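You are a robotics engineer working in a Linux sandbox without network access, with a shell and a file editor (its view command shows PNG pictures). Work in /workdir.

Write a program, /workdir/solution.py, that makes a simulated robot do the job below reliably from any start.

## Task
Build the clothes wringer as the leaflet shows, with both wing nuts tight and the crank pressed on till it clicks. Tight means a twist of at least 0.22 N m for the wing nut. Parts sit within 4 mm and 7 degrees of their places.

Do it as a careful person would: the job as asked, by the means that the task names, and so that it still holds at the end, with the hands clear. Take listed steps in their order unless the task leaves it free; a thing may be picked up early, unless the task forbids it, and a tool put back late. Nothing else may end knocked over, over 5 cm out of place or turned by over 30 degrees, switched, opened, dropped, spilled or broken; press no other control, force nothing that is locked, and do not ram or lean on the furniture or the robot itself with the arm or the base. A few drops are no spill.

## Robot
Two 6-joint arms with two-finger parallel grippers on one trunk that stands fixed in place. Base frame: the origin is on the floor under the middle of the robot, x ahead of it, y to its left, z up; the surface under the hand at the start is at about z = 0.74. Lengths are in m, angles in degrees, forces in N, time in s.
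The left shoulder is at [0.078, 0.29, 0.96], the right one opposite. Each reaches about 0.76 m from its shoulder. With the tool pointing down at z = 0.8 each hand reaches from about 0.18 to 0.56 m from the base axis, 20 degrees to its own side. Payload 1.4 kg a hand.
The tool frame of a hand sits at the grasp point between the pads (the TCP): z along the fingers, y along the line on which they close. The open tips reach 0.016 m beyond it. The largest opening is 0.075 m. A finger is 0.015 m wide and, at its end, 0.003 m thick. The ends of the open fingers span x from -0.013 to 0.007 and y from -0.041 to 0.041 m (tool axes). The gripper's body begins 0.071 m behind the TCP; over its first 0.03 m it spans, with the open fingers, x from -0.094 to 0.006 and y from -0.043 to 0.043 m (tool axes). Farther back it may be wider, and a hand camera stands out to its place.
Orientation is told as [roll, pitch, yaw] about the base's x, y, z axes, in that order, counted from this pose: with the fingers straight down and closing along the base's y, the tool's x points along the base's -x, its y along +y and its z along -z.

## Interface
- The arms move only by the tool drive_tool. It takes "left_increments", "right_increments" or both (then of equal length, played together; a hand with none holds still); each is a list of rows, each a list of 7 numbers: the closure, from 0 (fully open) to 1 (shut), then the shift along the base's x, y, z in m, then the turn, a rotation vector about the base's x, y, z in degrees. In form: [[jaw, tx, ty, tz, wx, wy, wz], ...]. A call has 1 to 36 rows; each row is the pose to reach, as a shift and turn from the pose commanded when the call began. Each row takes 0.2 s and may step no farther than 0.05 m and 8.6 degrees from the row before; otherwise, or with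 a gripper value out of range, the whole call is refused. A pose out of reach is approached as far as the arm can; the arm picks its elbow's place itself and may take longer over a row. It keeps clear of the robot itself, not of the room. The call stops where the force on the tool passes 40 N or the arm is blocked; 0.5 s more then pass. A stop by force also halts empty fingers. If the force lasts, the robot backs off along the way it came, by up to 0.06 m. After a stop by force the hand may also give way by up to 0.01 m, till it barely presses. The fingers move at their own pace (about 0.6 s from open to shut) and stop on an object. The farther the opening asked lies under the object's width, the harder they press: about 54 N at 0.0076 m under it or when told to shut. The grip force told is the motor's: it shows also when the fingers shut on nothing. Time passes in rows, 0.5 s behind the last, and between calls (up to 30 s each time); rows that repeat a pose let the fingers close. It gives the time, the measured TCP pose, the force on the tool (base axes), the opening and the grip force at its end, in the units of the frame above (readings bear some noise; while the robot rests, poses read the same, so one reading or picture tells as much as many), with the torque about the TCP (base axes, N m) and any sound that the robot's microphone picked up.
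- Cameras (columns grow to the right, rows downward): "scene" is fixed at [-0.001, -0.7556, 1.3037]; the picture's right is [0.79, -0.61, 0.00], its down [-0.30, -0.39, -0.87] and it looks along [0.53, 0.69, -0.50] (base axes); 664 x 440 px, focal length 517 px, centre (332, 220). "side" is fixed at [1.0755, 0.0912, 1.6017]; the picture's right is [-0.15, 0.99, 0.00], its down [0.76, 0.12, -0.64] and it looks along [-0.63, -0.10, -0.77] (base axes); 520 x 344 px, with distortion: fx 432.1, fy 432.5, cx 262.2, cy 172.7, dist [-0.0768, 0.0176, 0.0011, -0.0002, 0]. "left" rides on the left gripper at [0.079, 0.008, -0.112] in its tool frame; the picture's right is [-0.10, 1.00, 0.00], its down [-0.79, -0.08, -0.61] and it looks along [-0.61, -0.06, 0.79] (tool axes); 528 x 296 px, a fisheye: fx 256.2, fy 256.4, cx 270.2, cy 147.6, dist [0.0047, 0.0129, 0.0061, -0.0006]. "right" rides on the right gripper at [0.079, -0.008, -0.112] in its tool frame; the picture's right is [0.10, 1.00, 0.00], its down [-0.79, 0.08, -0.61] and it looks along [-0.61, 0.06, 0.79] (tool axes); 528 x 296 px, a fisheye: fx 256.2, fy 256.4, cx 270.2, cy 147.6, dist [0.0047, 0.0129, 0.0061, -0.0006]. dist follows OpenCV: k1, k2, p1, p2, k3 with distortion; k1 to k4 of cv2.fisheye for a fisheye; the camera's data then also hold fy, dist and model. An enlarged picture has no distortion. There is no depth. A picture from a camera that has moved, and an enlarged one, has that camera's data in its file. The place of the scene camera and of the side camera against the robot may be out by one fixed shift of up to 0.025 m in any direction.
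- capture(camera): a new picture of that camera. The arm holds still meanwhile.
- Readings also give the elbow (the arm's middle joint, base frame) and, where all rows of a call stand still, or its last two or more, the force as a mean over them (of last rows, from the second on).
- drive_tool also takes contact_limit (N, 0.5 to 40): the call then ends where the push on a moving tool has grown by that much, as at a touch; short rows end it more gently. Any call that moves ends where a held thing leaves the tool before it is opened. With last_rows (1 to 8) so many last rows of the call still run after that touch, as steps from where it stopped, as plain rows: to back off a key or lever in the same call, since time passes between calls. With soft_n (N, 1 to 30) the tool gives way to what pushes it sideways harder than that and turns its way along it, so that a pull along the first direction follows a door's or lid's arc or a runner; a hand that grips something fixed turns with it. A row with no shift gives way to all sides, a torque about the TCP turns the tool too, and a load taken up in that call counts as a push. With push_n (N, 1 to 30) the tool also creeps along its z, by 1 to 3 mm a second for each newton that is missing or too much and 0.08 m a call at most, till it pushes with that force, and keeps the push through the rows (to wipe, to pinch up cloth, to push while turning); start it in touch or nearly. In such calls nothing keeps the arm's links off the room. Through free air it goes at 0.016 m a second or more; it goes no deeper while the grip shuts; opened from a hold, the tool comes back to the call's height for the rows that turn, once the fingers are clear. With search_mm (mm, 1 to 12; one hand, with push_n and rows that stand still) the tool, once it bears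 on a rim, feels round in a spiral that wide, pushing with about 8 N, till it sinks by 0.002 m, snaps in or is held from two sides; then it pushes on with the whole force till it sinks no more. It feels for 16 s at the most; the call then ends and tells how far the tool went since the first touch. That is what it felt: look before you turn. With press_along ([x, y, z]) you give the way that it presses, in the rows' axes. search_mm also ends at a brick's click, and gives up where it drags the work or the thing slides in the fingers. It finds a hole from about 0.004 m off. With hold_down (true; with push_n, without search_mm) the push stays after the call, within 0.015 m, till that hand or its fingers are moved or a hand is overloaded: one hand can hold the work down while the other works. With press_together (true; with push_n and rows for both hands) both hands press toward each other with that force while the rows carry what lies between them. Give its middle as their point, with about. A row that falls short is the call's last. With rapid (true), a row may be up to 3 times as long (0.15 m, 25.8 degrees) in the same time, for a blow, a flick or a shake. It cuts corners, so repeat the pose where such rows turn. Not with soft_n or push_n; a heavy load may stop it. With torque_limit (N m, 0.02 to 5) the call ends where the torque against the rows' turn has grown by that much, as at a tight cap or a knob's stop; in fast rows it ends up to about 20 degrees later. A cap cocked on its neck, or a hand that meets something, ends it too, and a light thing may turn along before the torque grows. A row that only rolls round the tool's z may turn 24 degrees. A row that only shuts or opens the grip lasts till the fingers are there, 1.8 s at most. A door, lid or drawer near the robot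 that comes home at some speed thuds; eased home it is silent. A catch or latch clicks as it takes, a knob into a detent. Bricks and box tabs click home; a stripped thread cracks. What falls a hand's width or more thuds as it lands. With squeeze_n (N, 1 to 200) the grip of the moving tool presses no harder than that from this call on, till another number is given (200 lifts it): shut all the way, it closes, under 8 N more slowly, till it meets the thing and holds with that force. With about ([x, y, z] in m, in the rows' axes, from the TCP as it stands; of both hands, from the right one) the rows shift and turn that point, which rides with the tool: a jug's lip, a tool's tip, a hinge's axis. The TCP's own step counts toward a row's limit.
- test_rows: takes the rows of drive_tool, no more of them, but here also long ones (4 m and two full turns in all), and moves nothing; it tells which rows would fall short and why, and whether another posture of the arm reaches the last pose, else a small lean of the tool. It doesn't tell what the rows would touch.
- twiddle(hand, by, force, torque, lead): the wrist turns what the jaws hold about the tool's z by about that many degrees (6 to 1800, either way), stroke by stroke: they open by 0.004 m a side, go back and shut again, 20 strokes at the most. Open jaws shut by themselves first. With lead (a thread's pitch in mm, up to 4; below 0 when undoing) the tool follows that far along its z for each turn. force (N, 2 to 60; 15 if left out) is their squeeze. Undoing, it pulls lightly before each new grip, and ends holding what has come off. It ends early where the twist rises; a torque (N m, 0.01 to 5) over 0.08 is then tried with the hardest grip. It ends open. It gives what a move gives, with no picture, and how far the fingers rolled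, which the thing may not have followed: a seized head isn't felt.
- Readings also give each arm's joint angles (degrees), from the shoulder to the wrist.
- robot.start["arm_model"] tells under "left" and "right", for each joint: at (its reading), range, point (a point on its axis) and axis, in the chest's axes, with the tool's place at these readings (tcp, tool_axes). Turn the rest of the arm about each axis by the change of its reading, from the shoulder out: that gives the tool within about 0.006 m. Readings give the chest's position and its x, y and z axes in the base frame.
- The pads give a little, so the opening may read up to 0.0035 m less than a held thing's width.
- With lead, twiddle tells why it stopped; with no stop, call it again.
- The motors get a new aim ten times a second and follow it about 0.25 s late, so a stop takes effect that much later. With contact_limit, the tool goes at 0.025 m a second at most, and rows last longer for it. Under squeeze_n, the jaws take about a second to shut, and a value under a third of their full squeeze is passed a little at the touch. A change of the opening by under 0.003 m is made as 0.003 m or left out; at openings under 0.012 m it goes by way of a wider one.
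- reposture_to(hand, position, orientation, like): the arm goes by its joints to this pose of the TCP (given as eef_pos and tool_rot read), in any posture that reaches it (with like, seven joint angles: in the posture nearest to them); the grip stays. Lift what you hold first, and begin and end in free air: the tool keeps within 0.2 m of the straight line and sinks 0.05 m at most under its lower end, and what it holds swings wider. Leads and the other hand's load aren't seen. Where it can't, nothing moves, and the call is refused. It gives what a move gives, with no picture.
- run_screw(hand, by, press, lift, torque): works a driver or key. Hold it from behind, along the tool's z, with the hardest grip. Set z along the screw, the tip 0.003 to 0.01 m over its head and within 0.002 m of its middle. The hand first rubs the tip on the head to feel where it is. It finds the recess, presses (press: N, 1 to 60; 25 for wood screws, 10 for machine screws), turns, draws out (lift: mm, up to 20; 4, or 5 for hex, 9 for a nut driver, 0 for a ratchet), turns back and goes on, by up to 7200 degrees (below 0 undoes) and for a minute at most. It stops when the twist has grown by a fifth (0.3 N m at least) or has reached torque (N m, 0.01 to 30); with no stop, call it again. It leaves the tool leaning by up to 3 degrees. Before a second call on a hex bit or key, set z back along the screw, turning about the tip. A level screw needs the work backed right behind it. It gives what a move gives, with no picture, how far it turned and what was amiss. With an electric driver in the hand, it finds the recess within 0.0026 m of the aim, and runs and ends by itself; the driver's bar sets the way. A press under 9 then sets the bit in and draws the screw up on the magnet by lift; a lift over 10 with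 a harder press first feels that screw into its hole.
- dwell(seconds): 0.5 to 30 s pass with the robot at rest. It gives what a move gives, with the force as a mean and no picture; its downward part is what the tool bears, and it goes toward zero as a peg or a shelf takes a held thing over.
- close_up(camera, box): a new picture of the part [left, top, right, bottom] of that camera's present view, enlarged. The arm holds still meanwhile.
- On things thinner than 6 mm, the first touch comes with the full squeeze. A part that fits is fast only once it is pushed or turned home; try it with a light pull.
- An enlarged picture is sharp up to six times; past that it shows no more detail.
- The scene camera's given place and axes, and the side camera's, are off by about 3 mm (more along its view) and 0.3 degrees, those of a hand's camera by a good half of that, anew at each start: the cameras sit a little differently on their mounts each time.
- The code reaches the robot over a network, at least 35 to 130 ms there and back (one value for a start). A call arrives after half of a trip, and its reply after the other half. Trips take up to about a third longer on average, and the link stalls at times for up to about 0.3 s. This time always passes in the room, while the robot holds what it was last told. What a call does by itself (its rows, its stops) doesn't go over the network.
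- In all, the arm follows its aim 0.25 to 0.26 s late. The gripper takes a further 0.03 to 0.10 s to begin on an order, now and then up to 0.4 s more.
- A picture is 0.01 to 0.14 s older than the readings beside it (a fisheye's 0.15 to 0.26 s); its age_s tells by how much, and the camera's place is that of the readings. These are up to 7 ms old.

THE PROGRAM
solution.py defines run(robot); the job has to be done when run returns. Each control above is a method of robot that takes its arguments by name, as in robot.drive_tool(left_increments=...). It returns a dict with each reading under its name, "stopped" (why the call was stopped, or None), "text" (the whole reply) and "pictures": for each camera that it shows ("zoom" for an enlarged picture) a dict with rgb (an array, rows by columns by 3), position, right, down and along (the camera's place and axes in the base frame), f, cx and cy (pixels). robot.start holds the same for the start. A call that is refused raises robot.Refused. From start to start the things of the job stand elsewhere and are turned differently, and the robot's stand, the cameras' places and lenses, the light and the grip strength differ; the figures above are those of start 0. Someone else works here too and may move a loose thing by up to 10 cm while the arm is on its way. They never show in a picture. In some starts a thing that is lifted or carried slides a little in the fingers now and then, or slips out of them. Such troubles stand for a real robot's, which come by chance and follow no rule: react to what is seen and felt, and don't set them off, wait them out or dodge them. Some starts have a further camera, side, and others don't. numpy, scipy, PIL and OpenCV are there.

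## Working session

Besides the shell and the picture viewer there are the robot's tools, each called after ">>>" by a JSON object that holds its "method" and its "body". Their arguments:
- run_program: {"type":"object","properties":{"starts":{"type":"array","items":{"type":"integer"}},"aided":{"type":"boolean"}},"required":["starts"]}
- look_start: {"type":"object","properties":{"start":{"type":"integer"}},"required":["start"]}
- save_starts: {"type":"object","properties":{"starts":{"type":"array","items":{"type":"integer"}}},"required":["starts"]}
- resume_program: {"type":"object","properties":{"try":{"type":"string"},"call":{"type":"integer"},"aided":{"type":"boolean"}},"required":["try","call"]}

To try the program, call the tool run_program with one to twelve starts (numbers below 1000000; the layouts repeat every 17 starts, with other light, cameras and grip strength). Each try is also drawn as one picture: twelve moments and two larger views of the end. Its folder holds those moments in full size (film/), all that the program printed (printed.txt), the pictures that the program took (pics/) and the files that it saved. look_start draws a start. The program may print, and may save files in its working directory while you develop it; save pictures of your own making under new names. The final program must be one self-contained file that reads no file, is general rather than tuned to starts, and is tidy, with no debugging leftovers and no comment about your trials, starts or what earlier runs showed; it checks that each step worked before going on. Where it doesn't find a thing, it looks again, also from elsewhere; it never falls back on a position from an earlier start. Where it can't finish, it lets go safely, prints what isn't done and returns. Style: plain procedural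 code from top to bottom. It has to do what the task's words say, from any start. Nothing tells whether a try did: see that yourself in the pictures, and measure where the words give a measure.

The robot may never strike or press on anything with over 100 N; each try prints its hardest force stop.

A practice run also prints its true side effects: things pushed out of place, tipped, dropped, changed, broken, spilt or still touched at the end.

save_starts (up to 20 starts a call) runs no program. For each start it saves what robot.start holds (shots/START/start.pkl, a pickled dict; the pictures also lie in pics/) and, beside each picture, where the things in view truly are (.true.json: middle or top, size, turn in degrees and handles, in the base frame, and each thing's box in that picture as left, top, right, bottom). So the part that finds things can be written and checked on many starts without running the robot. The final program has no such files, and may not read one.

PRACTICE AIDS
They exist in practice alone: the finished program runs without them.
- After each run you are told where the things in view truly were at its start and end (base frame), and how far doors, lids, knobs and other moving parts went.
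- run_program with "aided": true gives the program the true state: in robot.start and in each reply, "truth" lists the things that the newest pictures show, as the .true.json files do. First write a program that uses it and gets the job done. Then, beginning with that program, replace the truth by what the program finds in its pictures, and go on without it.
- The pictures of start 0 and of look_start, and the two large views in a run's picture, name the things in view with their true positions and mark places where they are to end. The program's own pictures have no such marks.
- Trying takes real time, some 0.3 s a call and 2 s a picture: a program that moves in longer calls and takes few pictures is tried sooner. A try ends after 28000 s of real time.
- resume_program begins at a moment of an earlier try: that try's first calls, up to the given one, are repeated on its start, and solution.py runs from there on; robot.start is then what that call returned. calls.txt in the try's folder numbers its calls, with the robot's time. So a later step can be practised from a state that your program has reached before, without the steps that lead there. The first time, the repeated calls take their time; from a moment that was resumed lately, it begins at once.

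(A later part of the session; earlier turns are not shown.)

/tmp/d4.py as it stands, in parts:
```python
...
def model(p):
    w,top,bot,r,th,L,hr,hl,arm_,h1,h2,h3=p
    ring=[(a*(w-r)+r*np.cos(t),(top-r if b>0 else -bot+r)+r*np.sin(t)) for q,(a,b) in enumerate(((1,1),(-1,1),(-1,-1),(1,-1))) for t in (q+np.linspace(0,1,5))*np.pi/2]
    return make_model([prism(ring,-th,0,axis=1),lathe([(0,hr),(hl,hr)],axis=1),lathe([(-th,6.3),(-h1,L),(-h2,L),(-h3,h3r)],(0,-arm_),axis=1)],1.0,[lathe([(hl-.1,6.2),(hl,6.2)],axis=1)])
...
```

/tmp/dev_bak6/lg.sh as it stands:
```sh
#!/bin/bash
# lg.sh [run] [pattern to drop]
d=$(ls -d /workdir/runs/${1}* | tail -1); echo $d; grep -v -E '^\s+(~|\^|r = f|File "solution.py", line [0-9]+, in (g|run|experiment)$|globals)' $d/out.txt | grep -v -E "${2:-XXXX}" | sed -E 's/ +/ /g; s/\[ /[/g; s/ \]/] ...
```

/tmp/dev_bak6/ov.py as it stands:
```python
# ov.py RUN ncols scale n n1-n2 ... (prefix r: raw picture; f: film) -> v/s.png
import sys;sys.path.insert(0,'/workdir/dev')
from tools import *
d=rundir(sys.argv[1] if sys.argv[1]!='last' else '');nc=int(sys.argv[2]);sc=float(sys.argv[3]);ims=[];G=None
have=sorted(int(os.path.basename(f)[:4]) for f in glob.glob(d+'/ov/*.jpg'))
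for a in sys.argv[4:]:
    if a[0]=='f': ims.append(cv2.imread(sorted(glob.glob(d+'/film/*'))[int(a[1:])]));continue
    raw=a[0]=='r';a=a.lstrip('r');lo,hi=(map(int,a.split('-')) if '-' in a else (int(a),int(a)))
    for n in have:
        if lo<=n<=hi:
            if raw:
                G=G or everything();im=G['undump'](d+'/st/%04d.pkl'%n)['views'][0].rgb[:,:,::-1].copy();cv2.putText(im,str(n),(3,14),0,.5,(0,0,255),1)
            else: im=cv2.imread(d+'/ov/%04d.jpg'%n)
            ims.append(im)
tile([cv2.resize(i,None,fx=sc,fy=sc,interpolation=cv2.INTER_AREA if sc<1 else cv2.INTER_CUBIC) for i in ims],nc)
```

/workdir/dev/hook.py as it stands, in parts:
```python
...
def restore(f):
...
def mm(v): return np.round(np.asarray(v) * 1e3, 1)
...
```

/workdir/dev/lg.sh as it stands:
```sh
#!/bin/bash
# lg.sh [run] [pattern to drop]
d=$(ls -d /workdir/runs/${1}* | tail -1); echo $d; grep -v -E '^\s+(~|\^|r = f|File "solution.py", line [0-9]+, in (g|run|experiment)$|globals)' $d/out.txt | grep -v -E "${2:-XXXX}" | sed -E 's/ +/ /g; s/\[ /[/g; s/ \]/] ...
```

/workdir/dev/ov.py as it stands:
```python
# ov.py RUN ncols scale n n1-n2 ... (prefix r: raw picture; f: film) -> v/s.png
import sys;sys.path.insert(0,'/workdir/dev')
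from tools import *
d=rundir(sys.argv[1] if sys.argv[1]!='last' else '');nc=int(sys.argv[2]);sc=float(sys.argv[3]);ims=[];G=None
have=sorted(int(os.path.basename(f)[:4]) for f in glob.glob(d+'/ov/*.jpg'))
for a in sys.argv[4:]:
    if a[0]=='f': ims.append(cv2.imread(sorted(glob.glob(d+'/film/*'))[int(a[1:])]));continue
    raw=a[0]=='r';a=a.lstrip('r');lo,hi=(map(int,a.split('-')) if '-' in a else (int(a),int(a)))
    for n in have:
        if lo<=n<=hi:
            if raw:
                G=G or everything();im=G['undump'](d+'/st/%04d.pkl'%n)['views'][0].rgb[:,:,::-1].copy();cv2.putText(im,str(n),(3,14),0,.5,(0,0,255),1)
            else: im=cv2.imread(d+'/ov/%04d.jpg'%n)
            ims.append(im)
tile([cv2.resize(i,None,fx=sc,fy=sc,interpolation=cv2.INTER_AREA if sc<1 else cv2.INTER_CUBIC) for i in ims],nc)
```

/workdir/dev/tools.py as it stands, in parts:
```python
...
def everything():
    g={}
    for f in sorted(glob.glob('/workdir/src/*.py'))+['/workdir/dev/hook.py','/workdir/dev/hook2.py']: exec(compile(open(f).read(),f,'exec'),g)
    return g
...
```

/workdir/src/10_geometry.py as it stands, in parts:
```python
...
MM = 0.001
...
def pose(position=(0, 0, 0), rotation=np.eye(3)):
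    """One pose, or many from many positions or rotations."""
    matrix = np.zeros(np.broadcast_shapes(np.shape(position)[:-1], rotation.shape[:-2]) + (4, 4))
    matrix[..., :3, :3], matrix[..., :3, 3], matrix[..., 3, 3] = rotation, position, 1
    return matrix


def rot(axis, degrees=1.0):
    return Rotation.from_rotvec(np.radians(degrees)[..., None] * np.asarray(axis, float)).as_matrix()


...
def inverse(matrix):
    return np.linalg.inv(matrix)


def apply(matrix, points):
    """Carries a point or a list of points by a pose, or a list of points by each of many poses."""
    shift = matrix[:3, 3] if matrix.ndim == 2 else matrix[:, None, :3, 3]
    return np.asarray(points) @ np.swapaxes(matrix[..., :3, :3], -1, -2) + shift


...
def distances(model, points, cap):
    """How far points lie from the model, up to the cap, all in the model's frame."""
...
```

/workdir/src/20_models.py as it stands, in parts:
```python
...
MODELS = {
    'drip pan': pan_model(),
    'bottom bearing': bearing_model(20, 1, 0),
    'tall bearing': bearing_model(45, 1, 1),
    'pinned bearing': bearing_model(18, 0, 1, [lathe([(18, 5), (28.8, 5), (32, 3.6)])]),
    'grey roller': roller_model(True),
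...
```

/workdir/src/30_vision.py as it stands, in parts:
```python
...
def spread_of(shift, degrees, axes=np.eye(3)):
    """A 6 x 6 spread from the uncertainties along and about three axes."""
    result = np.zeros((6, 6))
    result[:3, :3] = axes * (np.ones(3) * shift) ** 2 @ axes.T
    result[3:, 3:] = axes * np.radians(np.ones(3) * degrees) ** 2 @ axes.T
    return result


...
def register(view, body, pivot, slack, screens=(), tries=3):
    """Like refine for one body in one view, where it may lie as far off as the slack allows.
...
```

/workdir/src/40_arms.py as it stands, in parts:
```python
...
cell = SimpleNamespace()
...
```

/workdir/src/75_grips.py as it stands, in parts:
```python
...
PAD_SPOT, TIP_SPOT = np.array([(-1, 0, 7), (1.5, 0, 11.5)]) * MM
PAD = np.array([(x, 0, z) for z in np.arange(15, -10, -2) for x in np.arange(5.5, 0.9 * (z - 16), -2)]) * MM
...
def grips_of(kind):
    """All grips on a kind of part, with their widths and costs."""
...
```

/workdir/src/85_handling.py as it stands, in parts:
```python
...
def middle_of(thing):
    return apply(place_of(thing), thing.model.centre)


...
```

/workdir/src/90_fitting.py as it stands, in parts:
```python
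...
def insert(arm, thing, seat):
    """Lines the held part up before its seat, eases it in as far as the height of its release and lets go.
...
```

View /workdir/v/s.png

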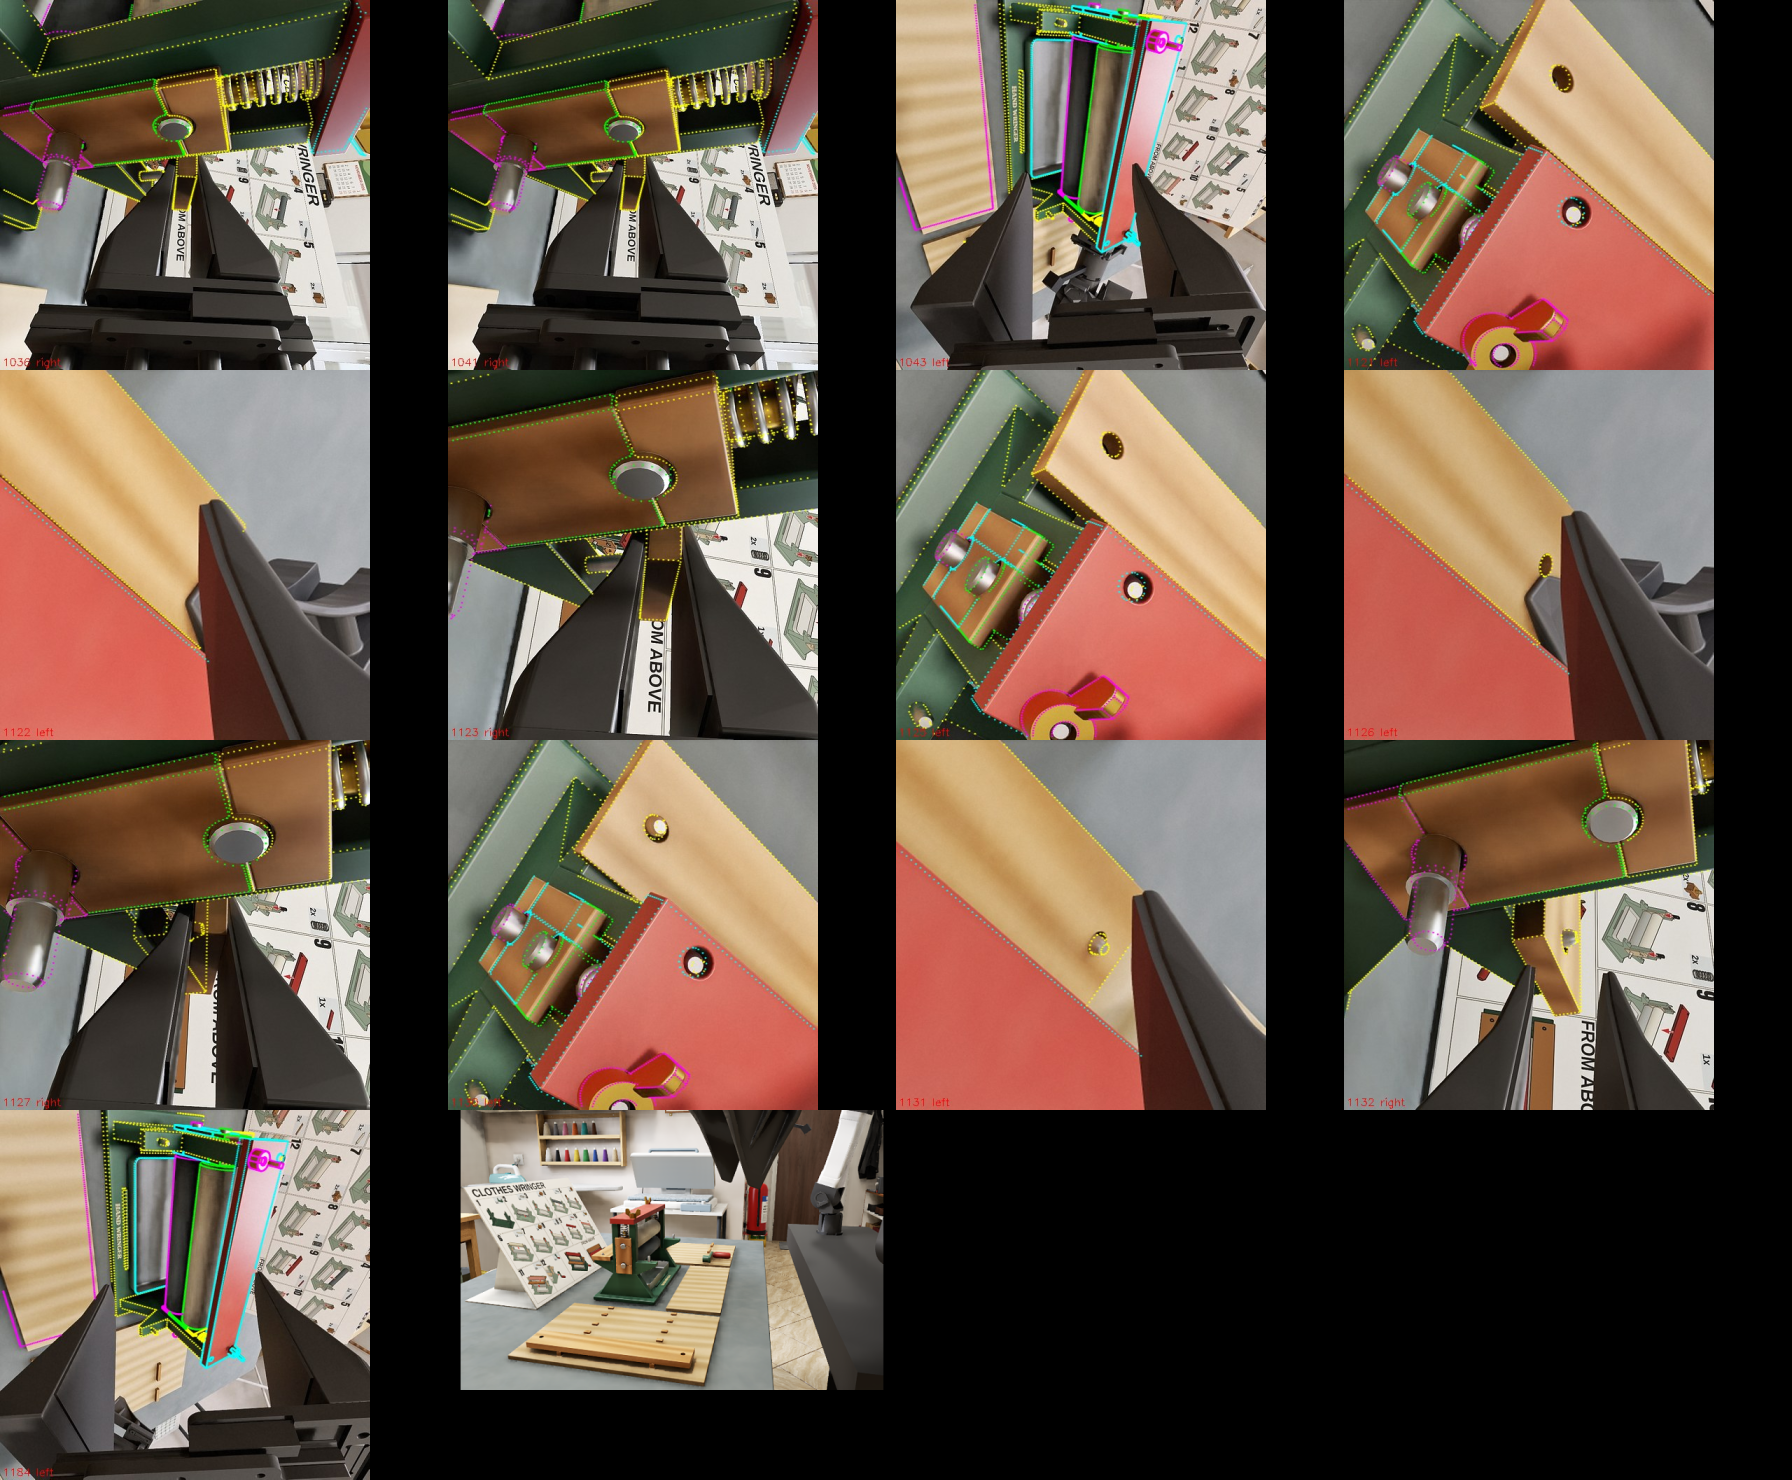

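```bash
cd /workdir; cat dev/tools.py | head -60; cat /tmp/b.py; tail -30 runs/038_start4/sag.txt; sed -n 1128,1192p runs/038_start4/calls.txt | tr '\n' ';'; ls runs/038_start4/st | tail
```

```text
import sys,os,json,glob,pickle,time
def load(*names):
    g={}
    for n in names: exec(compile(open(glob.glob(f'/workdir/src/{n}*.py')[0]).read(),n,'exec'),g)
    return g
import numpy as np,cv2
def pic(run,n):
    f=glob.glob('/workdir/runs/%03d_*/pics/%03d_*.png'%(run,n))[0]
    d=json.load(open(f[:-3]+'json'));d['rgb']=cv2.imread(f)[:,:,::-1].copy();return d
def overlay(G,view,bodies,scale=1.5,screens=(),cols=((0,255,255),(255,0,255),(0,0,255),(255,255,0)),text=''):
    im=cv2.resize(view.rgb[:,:,::-1],None,fx=scale,fy=scale,interpolation=cv2.INTER_CUBIC)
    for k,(m,p) in enumerate(bodies):
        i=G['visible_edges'](view,m,p,list(screens)+[b for j,b in enumerate(bodies) if j!=k],most=3000)
        px=(G['project'](view,G['apply'](p,m.points[i]))+.5)*scale-.5
        for u,v in px: cv2.circle(im,(int(u*16),int(v*16)),12,cols[k%len(cols)],-1,cv2.LINE_AA,4)
    cv2.putText(im,text,(3,14),0,.5,(0,255,0),1)
    return im
def tile(ims,n,out='/workdir/v/s.png'):
    H=max(i.shape[0] for i in ims);W=max(i.shape[1] for i in ims)
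    ims=[cv2.copyMakeBorder(i,0,H-i.shape[0],0,W-i.shape[1],0) for i in ims]
    while len(ims)%n: ims.append(np.zeros_like(ims[0]))
    cv2.imwrite(out,np.vstack([np.hstack(ims[i:i+n]) for i in range(0,len(ims),n)]))
def truth(s):
    T={}
    for f in glob.glob(f'/workdir/shots/{s}/pics/*.true.json'):
        for t in json.load(open(f))['things']: T[(t['name'],tuple(t['centre']))]=t
    return list(T.values())
def everything():
    g={}
    for f in sorted(glob.glob('/workdir/src/*.py'))+['/workdir/dev/hook.py','/workdir/dev/hook2.py']: exec(compile(open(f).read(),f,'exec'),g)
    return g
def rundir(r): return sorted(glob.glob('/workdir/runs/%s*'%r))[-1]
import sys,glob;sys.path.insert(0,'/workdir/dev')
from tools import *
g=everything();globals().update(g)
names='F1 F2 hand cam wrist fore'.split()
for n in sys.argv[2:]:
    f=sorted(glob.glob(rundir(sys.argv[1])+'/st/0*.pkl')+glob.glob(rundir(sys.argv[1])+'/st/1*.pkl'),key=lambda f:abs(int(f[-8:-4])-int(n)))[0]
    restore(f);L,R=cell.arms
    print(f[-8:],L.joints.round(),R.joints.round(),'cmd-read',(joints_for(L,L.command)-L.joints).round(1),(joints_for(R,R.command)-R.joints).round(1))
    A,B=arm_bodies(L),arm_bodies(R)
    print('  ',[(names[i],names[j],round(c*1e3)) for i,a in enumerate(A) for j,b in enumerate(B) for c in clearance([a],np.eye(4)[None],[b],.07) if c<.07])
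    print('  stand',[(s,names[i],round(c*1e3)) for s,AA in (('L',A),('R',B)) for i,a in enumerate(AA) for c in clearance([a],np.eye(4)[None],[(STAND,np.eye(4))],.07) if c<.07])
    for a in cell.arms: print('  ',a.name,[mm(p[:3,3]).round().tolist() for p in link_poses(a,a.joints)[3:]])
follow -1 0.8 -9.466 64.875 64.754 -14.796 72.141 82.366 -9.49 63.463 63.994 -9.156 71.641 78.683 1.0 -1.0 1.0 1.0 -1.0 -1.0 -0.265 -0.179 -1.763 6.162 0.172 -3.46
settle -1 0.8 -10.103 61.966 70.226 -15.143 70.166 81.862 -10.044 62.695 68.571 -10.397 69.723 78.728 1.0 1.0 -1.0 -1.0 -1.0 -1.0 -0.265 -0.469 -1.432 5.699 0.172 -3.46
settle -1 0.8 -8.092 60.349 68.831 -7.755 67.205 76.444 -7.202 61.437 67.244 -1.888 68.094 72.463 1.0 1.0 -1.0 -1.0 -1.0 -1.0 -0.239 -0.2 -1.296 5.278 0.091 -3.036
settle -1 0.8 -9.37 64.096 66.324 -9.699 71.807 79.607 -9.31 64.995 63.931 -3.647 71.949 75.622 1.0 1.0 -1.0 -1.0 -1.0 -1.0 0.271 0.123 -1.2 5.782 0.691 -3.375
settle -1 0.8 -9.589 63.773 66.229 -9.613 71.966 79.493 -9.534 64.708 64.216 -4.206 71.662 75.946 1.0 1.0 -1.0 -1.0 -1.0 -1.0 -0.024 0.139 -1.646 6.094 0.65 -3.513
settle -1 0.8 -9.625 66.163 65.831 -17.887 73.405 86.227 -9.635 66.597 63.989 -11.843 73.14 81.779 1.0 1.0 -1.0 -1.0 -1.0 -1.0 -0.144 0.166 -1.597 5.832 0.365 -3.305
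settle -1 0.8 -9.676 66.476 66.103 -20.643 73.309 87.618 -9.623 67.103 63.85 -14.379 73.275 83.498 1.0 1.0 -1.0 -1.0 -1.0 -1.0 -0.232 -0.123 -1.474 6.109 0.275 -3.763
follow -1 0.8 -9.607 66.755 65.209 -21.868 73.682 87.936 -9.625 65.299 63.803 -14.357 73.275 83.494 1.0 -1.0 1.0 1.0 -1.0 -1.0 -0.229 -0.123 -1.671 6.352 0.378 -3.749
settle -1 0.8 -9.875 63.345 70.005 -19.072 71.289 85.637 -9.905 63.97 67.774 -12.958 71.221 81.394 1.0 1.0 -1.0 -1.0 -1.0 -1.0 -0.229 -0.473 -1.782 6.898 0.378 -3.749
settle -1 0.8 -9.609 64.34 66.041 -12.072 72.643 81.892 -9.631 65.155 63.739 -6.108 72.553 77.833 1.0 1.0 -1.0 -1.0 -1.0 -1.0 -0.277 -0.264 -1.782 6.578 0.398 -3.817
follow -1 0 -15.879 63.203 66.984 2.464 77.851 67.706 -16.269 62.461 63.612 10.68 78.377 62.201 -1.0 -1.0 -1.0 1.0 1.0 -1.0 -0.292 -0.066 -1.824 6.359 0.394 -3.734
follow -1 0 -29.398 -13.577 83.191 94.388 0.098 -6.633 -29.008 -13.89 83.709 94.59 -1.751 -6.142 -1.0 -1.0 1.0 1.0 -1.0 -1.0 -0.183 -0.022 -2.424 6.959 0.185 -4.334
follow 1 0 -34.777 32.5 45.403 61.907 -1.775 94.423 -34.444 31.603 45.666 62.456 -1.905 94.589 -0.567 -1.0 1.0 1.0 -1.0 1.0 0.167 0.22 -0.244 -0.02 -0.21 -0.053
follow -1 0 -29.752 -13.593 81.312 101.227 1.856 -11.433 -30.734 -11.528 71.624 113.953 1.228 -16.637 -1.0 1.0 -1.0 1.0 -1.0 -1.0 -0.183 -0.022 -2.424 6.959 0.185 -4.334
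follow 1 0 -34.579 30.01 44.97 65.234 -1.819 94.37 -34.282 28.948 44.714 65.182 -2.041 94.442 -0.042 -1.0 0.518 1.0 -1.0 1.0 0.099 0.0 -0.209 0.171 -0.21 -0.053
follow -1 0 -29.107 -17.35 96.58 82.764 3.504 -7.329 -30.007 -16.577 87.394 95.973 3.316 -12.39 -1.0 -0.335 -1.0 1.0 -0.565 -1.0 -0.183 -0.022 -2.424 6.959 0.185 -4.334
follow 1 0 -34.339 27.418 44.288 68.318 -2.001 94.406 -33.978 26.615 43.754 68.564 -2.215 94.922 0.629 -1.0 -1.0 1.0 -1.0 1.0 0.05 -0.187 0.032 -0.112 -0.21 -0.053
follow -1 0 -27.73 -19.108 111.501 61.457 4.106 -2.453 -28.885 -20.049 102.876 75.748 4.611 -7.795 -1.0 -1.0 -1.0 1.0 0.594 -1.0 -0.183 -0.022 -2.424 6.959 0.185 -4.334
follow 1 0 -34.004 25.537 42.745 71.649 -2.16 94.583 -33.779 24.571 42.049 72.194 -2.366 95.088 1.0 -1.0 -1.0 1.0 -1.0 1.0 0.068 -0.107 -0.038 -0.047 -0.21 0.06
follow -1 0 -25.318 -15.347 124.94 34.895 2.967 3.008 -26.371 -19.387 117.877 51.637 3.797 -2.191 -1.0 -1.0 -1.0 1.0 1.0 -1.0 -0.183 -0.022 -2.424 6.959 0.185 -4.334
follow 1 0 -33.926 23.347 41.339 74.939 -2.094 94.62 -33.529 22.934 39.873 75.926 -2.548 95.218 1.0 -1.0 -1.0 1.0 -1.0 1.0 -0.006 -0.173 -0.163 0.159 -0.21 0.099
follow -1 0 -23.223 0.779 135.129 -0.201 0.463 7.913 -24.088 -9.404 131.384 19.618 1.599 2.945 -1.0 -1.0 1.0 1.0 1.0 0.234 -0.183 -0.022 -2.424 6.959 0.185 -4.334
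follow 1 0 -33.885 22.059 38.125 79.54 -2.047 94.578 -33.497 21.579 36.783 80.407 -2.479 95.317 1.0 -1.0 -1.0 1.0 -1.0 1.0 0.068 0.133 -0.675 0.506 -0.21 0.17
follow -1 0 -21.489 31.945 133.049 -40.364 -2.818 11.842 -22.339 18.227 135.841 -19.827 -1.084 7.644 -1.0 -1.0 1.0 1.0 1.0 1.0 -0.183 -0.022 -2.424 6.959 0.185 -4.334
follow 1 0 -33.348 21.885 32.011 85.553 -2.67 95.421 -33.259 20.95 31.779 85.765 -2.991 95.504 1.0 -1.0 -1.0 1.0 -1.0 1.0 0.092 0.215 -0.805 0.573 -0.21 0.283
follow -1 0 -22.086 29.226 127.924 -32.124 -3.311 4.138 -22.204 27.939 128.027 -31.247 -2.761 3.661 -1.0 -1.0 1.0 1.0 1.0 -1.0 -0.183 -0.022 -2.424 6.959 0.185 -4.334
follow 1 0 -60.024 29.168 46.759 79.836 33.435 26.082 -60.359 30.304 46.06 80.353 34.154 25.118 -1.0 1.0 1.0 -1.0 1.0 -1.0 -0.078 -0.025 -0.205 0.206 0.011 -0.065
follow -1 0 -28.581 -13.486 84.508 93.109 -1.344 -4.796 -28.792 -14.131 83.345 94.004 -0.732 -5.405 -1.0 -1.0 -1.0 1.0 1.0 -1.0 0.024 -0.331 -1.824 6.359 0.116 -3.734
follow 1 0 28.2 -13.016 83.708 85.735 -0.859 6.784 28.568 -13.558 84.697 85.365 -1.266 6.179 1.0 -1.0 1.0 1.0 -1.0 -1.0 -0.064 0.222 -0.771 0.543 0.148 -0.376
follow -1 0 -28.579 -13.223 84.398 93.634 -1.398 -5.196 -28.586 -12.632 84.246 93.46 -1.094 -4.594 -1.0 1.0 1.0 -1.0 1.0 1.0 0.024 -0.331 -1.824 6.359 0.116 -3.734
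1128 1925.4 s drive_tool;1129 1927.9 s drive_tool;1130 1928.0 s close_up;1131 1928.4 s close_up;1132 1928.8 s close_up;1133 1935.9 s drive_tool;1134 1936.7 s drive_tool;1135 1937.7 s drive_tool;1136 1938.7 s drive_tool;1137 1940.4 s drive_tool;1138 1941.8 s drive_tool;1139 1942.8 s drive_tool;1140 1943.6 s drive_tool;1141 1944.6 s drive_tool;1142 1945.6 s drive_tool;1143 1946.4 s drive_tool;1144 1948.0 s drive_tool;1145 1949.4 s drive_tool;1146 1950.4 s drive_tool;1147 1951.8 s drive_tool;1148 1952.8 s drive_tool;1149 1953.8 s drive_tool;1150 1954.6 s drive_tool;1151 1956.3 s drive_tool;1152 1957.7 s drive_tool;1153 1958.7 s drive_tool;1154 1960.1 s drive_tool;1155 1961.1 s drive_tool;1156 1962.1 s drive_tool;1157 1962.9 s drive_tool;1158 1964.5 s drive_tool;1159 1965.9 s drive_tool;1160 1966.7 s drive_tool;1161 1968.3 s drive_tool;1162 1969.3 s drive_tool;1163 1970.3 s drive_tool;1164 1971.1 s drive_tool;1165 1972.8 s drive_tool;1166 1974.3 s drive_tool;1167 1975.2 s drive_tool;1168 1977.2 s drive_tool;1169 1978.2 s drive_tool;1170 1979.2 s drive_tool;1171 1980.0 s drive_tool;1172 1981.6 s drive_tool;1173 1983.4 s drive_tool;1174 1984.2 s drive_tool;1175 1986.0 s drive_tool;1176 1987.2 s drive_tool;1177 1988.1 s drive_tool;1178 1988.9 s drive_tool;1179 1990.6 s drive_tool;1180 1991.8 s drive_tool;1181 1992.6 s drive_tool;1182 1994.4 s drive_tool;1183 1996.9 s drive_tool;1184 1997.0 s close_up;1185 2003.0 s drive_tool;1186 2003.8 s drive_tool;1187 2004.8 s drive_tool;1188 2008.7 s drive_tool;1189 2009.7 s drive_tool;1190 2011.0 s drive_tool;1191 2012.3 s drive_tool;1192 2013.1 s drive_tool;ck0246.pkl
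ck0285.pkl
ck0312.pkl
ck0339.pkl
ck0371.pkl
ck0402.pkl
ck0456.pkl
ck0635.pkl
ck0879.pkl
ck1132.pkl
```

```bash
cd /workdir; dev/lg.sh 038_start4 | sed -n '/\[636 /,/\[723 /p' | grep -v "frame" | cut -c1-170; python3 dev/ov.py 038_start4 5 0.65 636-660 683-700 713-723
```

```text
[636 1206s] TAKE r wing nut [-195.3 -148. 14.4] w36 tilt1 yaw-135 [0. 4.5 10.5]
[639 1210s] fit r wing nut 0.70 n148 x24 e34 [-0.1 0.8 1.3] [-14.5 -6.7 1.3]
[639 1210s] fit r wing nut 0.73 n146 x3 e43 BOLD [-0.5 0.6 2.4] [-16. -7.6 0.6]
[641 1212s] fit r wing nut 0.67 n143 x1 e36 [-0.1 0.2 1.] [-1. -0.7 0.]
[643 1216s] took 34.8 [-0. 1.3 -0.3] [-0.2 0. 0.]
[645 1218s] fit r wing nut 0.66 n136 x1 e32 [0.4 0.2 0.7] [-1.5 -0.9 -0.2]
[645 1218s] SETDOWN [-191.9 -107.3 16.] tilt1 yaw55
[647 1224s] fit r wing nut 0.72 n137 x1 e41 [-0.1 0. 0.2] [-0.1 1.5 -0.3]
[650 1229s] TAKE r wing nut [-197. -98.1 16.] w36 tilt30 yaw-60 [0. 2.6 17.4]
[654 1239s] fit r wing nut 0.63 n124 x2 e25 [4.8 -2.5 -1.5] [1.4 -1.2 -0.8]
[656 1241s] fit r wing nut 0.62 n118 x1 e24 [0.2 -0. -0.3] [0.7 -1.6 -0.6]
wing nut: the wing nut was missed by the fingers, which shut to 0 mm
[660 1247s] RECOVER
[668 1258s] SEARCH
[673 1268s] TAKE r wing nut [-186.2 -116. 12.8] w36 tilt9 yaw-100 [0. 4.5 10.5]
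[676 1276s] fit r wing nut 0.71 n155 x7 e42 [-0.6 -0.1 3.5] [-8.5 1.1 -1.3]
[678 1278s] fit r wing nut 0.68 n142 x1 e36 [-0.2 0.1 0.6] [-1.6 0.2 -0.2]
[681 1283s] took 34.8 [-0. 2.4 -1.9] [0.3 0. 0.]
[683 1285s] fit r wing nut 0.67 n135 x1 e33 [0.1 0.3 1.4] [0.7 0.1 -0.7]
[683 1285s] SETDOWN [-202.2 -29.5 16.] tilt1 yaw92
[686 1292s] fit r wing nut 0.70 n134 x0 e37 [0. -0. 0.1] [-0.4 -0.5 -0.1]
[689 1297s] TAKE r wing nut [-197.1 -38.6 16.] w36 tilt30 yaw120 [0. 2.6 17.4]
[693 1309s] fit r wing nut 0.64 n121 x4 e26 [-7.8 -1.7 -0.6] [-1.3 3.1 -0.8]
[695 1311s] fit r wing nut 0.64 n109 x1 e24 [0.4 0.1 0.1] [-1.3 0.8 -0.2]
wing nut: the wing nut was missed by the fingers, which shut to 23 mm
[700 1318s] RECOVER
[708 1328s] SEARCH
[713 1339s] TAKE r wing nut [-211.1 -39.7 15.1] w36 tilt8 yaw33 [0. 4.5 15.5]
[716 1348s] fit r wing nut 0.72 n127 x4 e37 [1.1 2. -0.9] [2.7 -5.9 -0.9]
[718 1350s] fit r wing nut 0.74 n129 x1 e40 [-0.1 0.3 0.3] [0.9 -2.1 0.3]
[721 1354s] took 34.8 [0. -0.6 -0.1] [0.1 0. 0.]
[723 1356s] fit r wing nut 0.74 n116 x1 e37 [0.3 -0.8 -0.2] [0.4 -0.9 -0.2]
```

View /workdir/v/s.png

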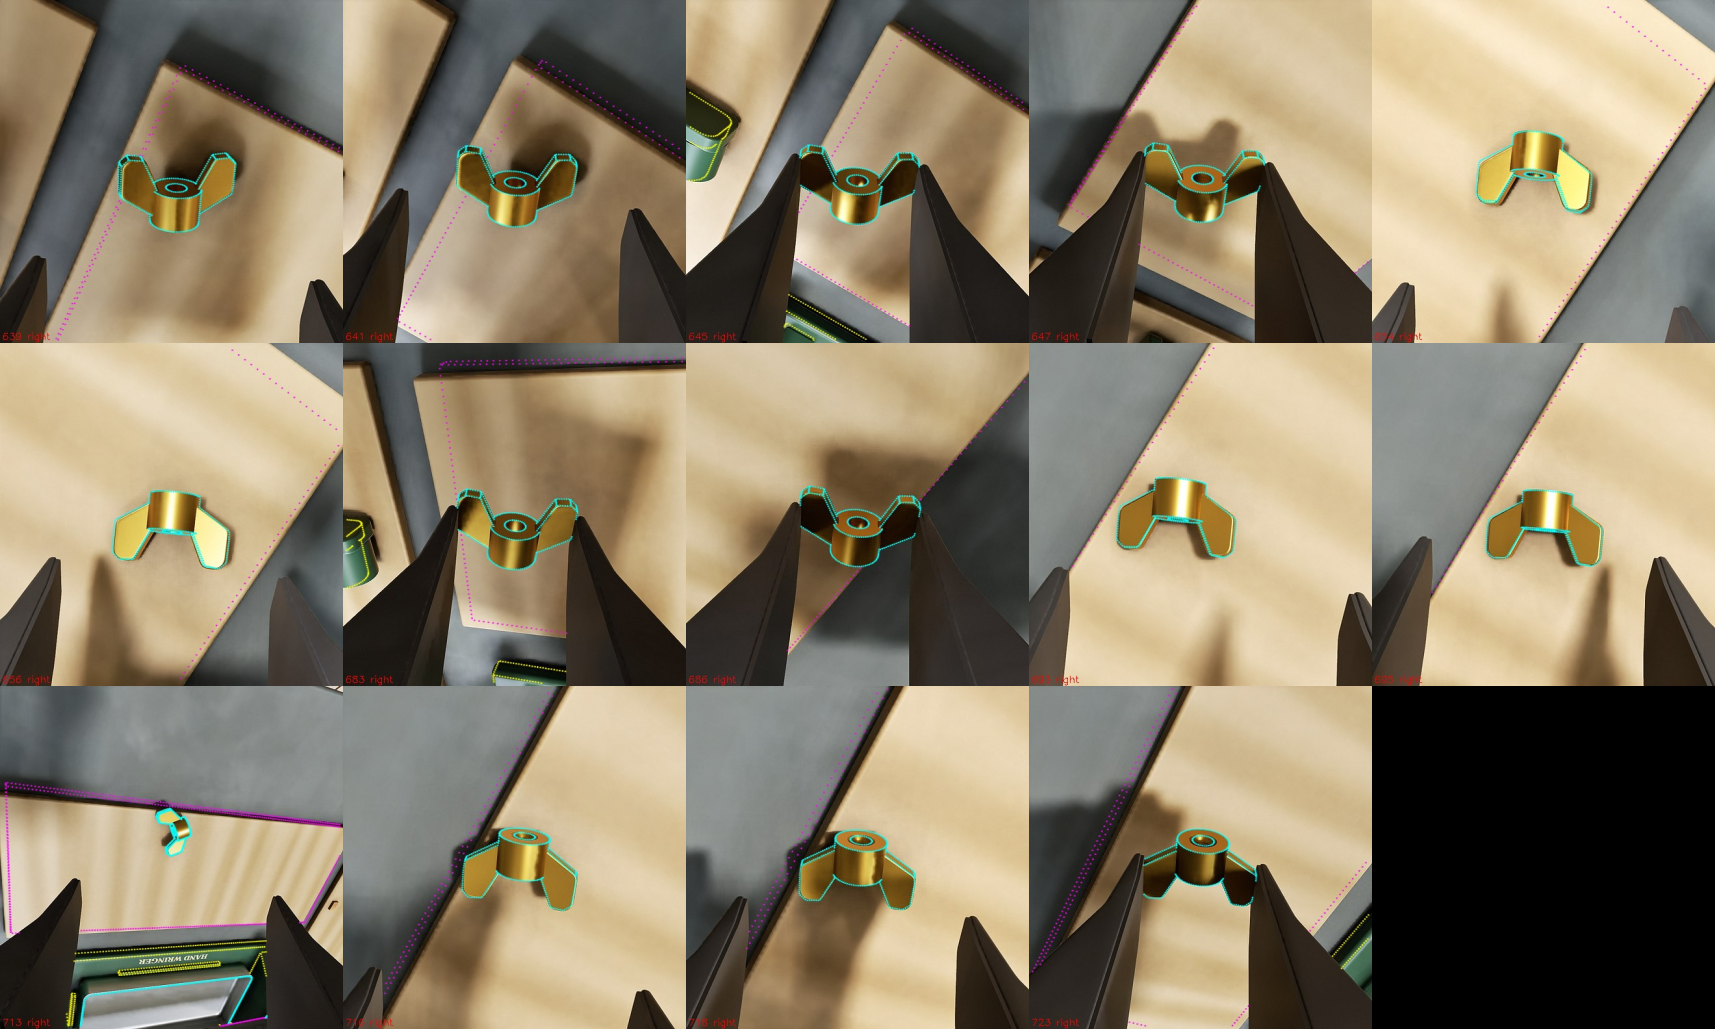

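```bash
cd /workdir; cat > /tmp/a.py <<'E'
import sys,glob;sys.path.insert(0,'/workdir/dev')
from tools import *
g=everything();globals().update(g)
for n in (639,641,654,656,676,678,693,695,716,718):
    d=restore(f'runs/038_start4/st/{n:04d}.pkl');v=d['views'][0];nut=cell.subject
    P=nut.pose
    out=[]
    heading=np.degrees(np.arctan2(P[1,2],P[0,2]))
    for lean in (90,112):
      for roll in (-19,0,19) if lean==90 else (0,):
        R=rot(Z,heading+90)@rot(X,lean)@rot(Z,roll)
        Q=pose(middle_of(nut),R)@pose(-nut.model.centre)
        f=register(v,(nut.model,Q),middle_of(nut),spread_of(5*MM,5))
        Q=f.motion@Q
        out.append(f'{f.score:.2f} el{np.degrees(np.arcsin(Q[2,2])):.0f} ro{np.degrees(np.arcsin(Q[2,0])):.0f} low{(apply(Q,nut.model.corners)[:,2].min()-cell.table)*1e3:.1f}')
    print(n,' | '.join(out))
E
python3 /tmp/a.py
```

```text
639 0.40 el-2 ro-9 low9.0 | 0.72 el0 ro17 low8.1 | 0.73 el-0 ro18 low8.9 | 0.41 el-22 ro0 low8.4
641 0.51 el-0 ro-5 low7.1 | 0.67 el0 ro15 low7.8 | 0.68 el-0 ro18 low7.8 | 0.46 el-18 ro5 low10.0
654 0.58 el0 ro-8 low7.5 | 0.64 el1 ro-1 low6.3 | 0.71 el0 ro19 low10.0 | 0.55 el-11 ro-1 low1.0
656 0.60 el-0 ro-15 low6.9 | 0.63 el-4 ro-3 low3.4 | 0.69 el-0 ro20 low8.9 | 0.52 el-14 ro2 low2.5
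676 0.53 el0 ro-5 low9.1 | 0.69 el0 ro12 low8.1 | 0.72 el-0 ro19 low9.0 | 0.47 el-22 ro1 low8.6
678 0.53 el-0 ro3 low8.5 | 0.66 el0 ro16 low8.3 | 0.70 el0 ro19 low8.3 | 0.49 el-17 ro5 low10.5
693 0.64 el-1 ro-11 low9.9 | 0.64 el-0 ro-4 low7.5 | 0.70 el-1 ro19 low9.9 | 0.55 el-17 ro0 low7.6
695 0.65 el0 ro-14 low7.9 | 0.67 el3 ro-2 low7.8 | 0.73 el-0 ro21 low9.4 | 0.56 el-14 ro2 low5.3
716 0.60 el-1 ro4 low7.6 | 0.71 el-1 ro13 low6.2 | 0.73 el-0 ro17 low6.2 | 0.72 el-1 ro12 low5.8
718 0.56 el1 ro5 low11.9 | 0.73 el-0 ro15 low6.9 | 0.73 el-0 ro17 low6.6 | 0.68 el-2 ro13 low6.2
```

```bash
cd /workdir; cat > /tmp/a.py <<'E'
import sys,glob;sys.path.insert(0,'/workdir/dev')
from tools import *
g=everything();globals().update(g)
def areas(kind,G,width):
    solid=MODELS[kind]
    out=[]
    for d in ((0,0,0),(3,0,0),(-3,0,0),(0,0,-3)):
        t=np.minimum(*(distances(solid,apply(G,PAD+np.array(d)*MM+side*(width/2-0.4*MM)*Y),MM)<0.3*MM for side in (1,-1)))
        out.append(4*t.sum())
    return out
for run,ns in (('038_start9',(75,110,188,206)),('038_start4',(73,102,117,183,212,290,317,346,377,460,641,656,718))):
  for n in ns:
    fs=sorted(glob.glob(f'runs/{run}/st/0*.pkl'),key=lambda f:abs(int(f[-8:-4])-n))
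    d=restore(fs[0]);v=d['views'][0];t=cell.subject;arm=v.arm
    gr=grips_of(t.kind)
    G=inverse(t.pose)@arm.tried[-1]
    i=np.argmin(np.linalg.norm((gr.poses-G)[:,:3]*(1,1,1,15),axis=(1,2)))
    print(run,fs[0][-8:],t.kind,mm(apply(gr.poses[i],PAD_SPOT)),'z',gr.poses[i][:3,2].round(2),'x',gr.poses[i][:3,0].round(2),areas(t.kind,gr.poses[i],gr.widths[i]),gr.costs[i].round(2))
E
python3 /tmp/a.py
```

```text
038_start9 0075.pkl bottom bearing [11.  0. 18.] z [-0.5   0.   -0.87] x [ 0.87  0.   -0.5 ] [np.int64(132), np.int64(132), np.int64(104), np.int64(96)] 0.41
038_start9 0110.pkl bottom bearing [-11.   0.  18.] z [-0.5   0.   -0.87] x [ 0.87  0.   -0.5 ] [np.int64(120), np.int64(120), np.int64(112), np.int64(80)] 0.44
038_start9 0188.pkl bottom bearing [11.  0. 14.] z [-0.17  0.   -0.98] x [-0.98  0.    0.17] [np.int64(180), np.int64(172), np.int64(172), np.int64(132)] 0.3
038_start9 0206.pkl bottom bearing [11.  0. 18.] z [-0.64  0.   -0.77] x [ 0.77  0.   -0.64] [np.int64(136), np.int64(144), np.int64(100), np.int64(104)] 0.39
038_start4 0074.pkl bottom bearing [11.  0. 18.] z [-0.77  0.   -0.64] x [ 0.64  0.   -0.77] [np.int64(140), np.int64(156), np.int64(100), np.int64(104)] 0.38
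038_start4 0101.pkl bottom bearing [-11.   0.  14.] z [ 0.17  0.   -0.98] x [0.98 0.   0.17] [np.int64(180), np.int64(172), np.int64(172), np.int64(132)] 0.3
038_start4 0117.pkl bottom bearing [11.  0. 18.] z [-0.77  0.   -0.64] x [ 0.64  0.   -0.77] [np.int64(140), np.int64(156), np.int64(100), np.int64(104)] 0.38
038_start4 0182.pkl tall bearing [-4.  0. 37.] z [ 0.87  0.   -0.5 ] x [-0.5   0.   -0.87] [np.int64(256), np.int64(304), np.int64(204), np.int64(224)] 0.24
038_start4 0211.pkl tall bearing [-11.   0.  42.] z [ 0.64  0.   -0.77] x [-0.77  0.   -0.64] [np.int64(148), np.int64(152), np.int64(116), np.int64(116)] 0.4
038_start4 0291.pkl pinned bearing [11.  0. 16.] z [ 0.77  0.   -0.64] x [-0.64  0.   -0.77] [np.int64(156), np.int64(204), np.int64(116), np.int64(120)] 0.34
038_start4 0318.pkl pinned bearing [-11.   0.  16.] z [ 0.5   0.   -0.87] x [-0.87  0.   -0.5 ] [np.int64(132), np.int64(132), np.int64(116), np.int64(96)] 0.4
038_start4 0346.pkl spring [ 1.   0.  31.7] z [-0.64 -0.   -0.77] x [ 0.77 -0.   -0.64] [np.int64(0), np.int64(0), np.int64(0), np.int64(0)] 0.85
038_start4 0377.pkl spring [-0.1 -0.  25.7] z [ 0.43  0.25 -0.87] x [-0.75 -0.43 -0.5 ] [np.int64(0), np.int64(0), np.int64(0), np.int64(0)] 0.55
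038_start4 0461.pkl wing nut [-13.5   0.   18. ] z [-0.77  0.   -0.64] x [ 0.64  0.   -0.77] [np.int64(108), np.int64(116), np.int64(68), np.int64(80)] 1.0
038_start4 0641.pkl wing nut [ 0.   4.5 10.5] z [ 0. -1.  0.] x [0. 0. 1.] [np.int64(40), np.int64(32), np.int64(24), np.int64(36)] 1.25
038_start4 0656.pkl wing nut [ 0.   2.6 20.4] z [ 0.   -0.87 -0.5 ] x [ 0.    0.5  -0.87] [np.int64(44), np.int64(44), np.int64(24), np.int64(32)] 1.14
038_start4 0718.pkl wing nut [ 0.   4.5 15.5] z [ 0. -1.  0.] x [ 0. -0. -1.] [np.int64(40), np.int64(24), np.int64(32), np.int64(36)] 1.25
```

```bash
cd /workdir; cat dev/sub.py
python3 - <<'E'
import numpy as np,glob
for f in glob.glob('/workdir/runs/038*/sag.txt'):
    rows=[l.split() for l in open(f)]
    A=np.array([[float(x) for x in r[1:]] for r in rows])
    for side in (1,-1):
      for heavy in (0,1):
        B=A[(A[:,0]==side)&((A[:,1]>2)==heavy)&(np.abs(A[:,6])<55)]
        if len(B): print(f[-16:-8],side,heavy,len(B),np.percentile(B[:,-6:],10,axis=0).round(1),np.median(B[:,-6:],axis=0).round(1),np.percentile(B[:,-6:],90,axis=0).round(1))
E
```

```text
import glob
def sub(p,*pairs):
    p=glob.glob('/workdir/src/'+p+'*')[0] if '/' not in p else p
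    s=open(p).read()
    for a,b in pairs:
        assert s.count(a)==1,(a,s.count(a))
        s=s.replace(a,b)
    open(p,'w').write(s)
def redef(p,name,new):
    """replace top-level def name by new text"""
    import re
    p=glob.glob('/workdir/src/'+p+'*')[0];s=open(p).read()
    m=re.search(r'^(@cache\n)?def '+name+r'\(.*?(?=^\n\n\S|\Z)',s,re.S|re.M);assert m,name
    open(p,'w').write(s[:m.start()]+new.strip('\n')+'\n'+s[m.end():])
8_start4 1 0 101 [-0.1 -0.3 -0.5 -0.7 -0.3 -0.2] [ 0.1 -0.  -0.  -0.1 -0.  -0. ] [0.3 0.3 0.4 0.2 0.2 0.2]
8_start4 1 1 9 [ 0.  -0.1 -0.  -1.3 -0.2 -0. ] [ 0.   0.3  0.7 -0.6 -0.1  0.2] [ 0.1  0.8  0.9 -0.   0.2  0.2]
8_start4 -1 0 138 [-0.2 -0.2 -0.5 -0.3 -0.1 -0.3] [-0.  -0.  -0.1 -0.1  0.1 -0.1] [0.1 0.2 0.1 0.3 0.2 0.1]
8_start9 1 0 65 [-0.1 -0.3 -0.3 -0.5 -0.1 -0.1] [ 0.  -0.   0.  -0.   0.1 -0. ] [0.1 0.2 0.3 0.2 0.2 0.2]
8_start9 1 1 22 [-0.1  0.3  1.  -2.5 -4.  -2.9] [ 0.6  1.2  1.3 -0.2 -1.7 -1.1] [ 0.7  2.   2.   1.  -0.   0.4]
8_start9 -1 0 79 [-0.3 -0.3 -0.4 -0.6 -0.1 -0.2] [-0.1 -0.1  0.  -0.   0.1 -0. ] [0.1 0.3 0.3 0.5 0.4 0.2]
8_start2 1 0 39 [-0.  -0.4 -0.4 -1.  -0.1 -0.2] [ 0.  -0.   0.  -0.1  0.  -0. ] [0.1 0.2 0.5 0.3 0.2 0.2]
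8_start2 1 1 50 [  0.9   2.3   2.3 -20.2 -10.9 -16.6] [  3.5   8.5   4.6 -12.1  -3.2  -6.6] [ 9.4 16.6  8.1 -2.7 -0.7 -0.3]
8_start2 -1 0 52 [-0.2 -0.5 -1.  -0.4 -1.  -0.1] [-0.   0.  -0.1 -0.   0.   0.1] [3.7 1.2 0.2 1.4 0.3 5.3]
```

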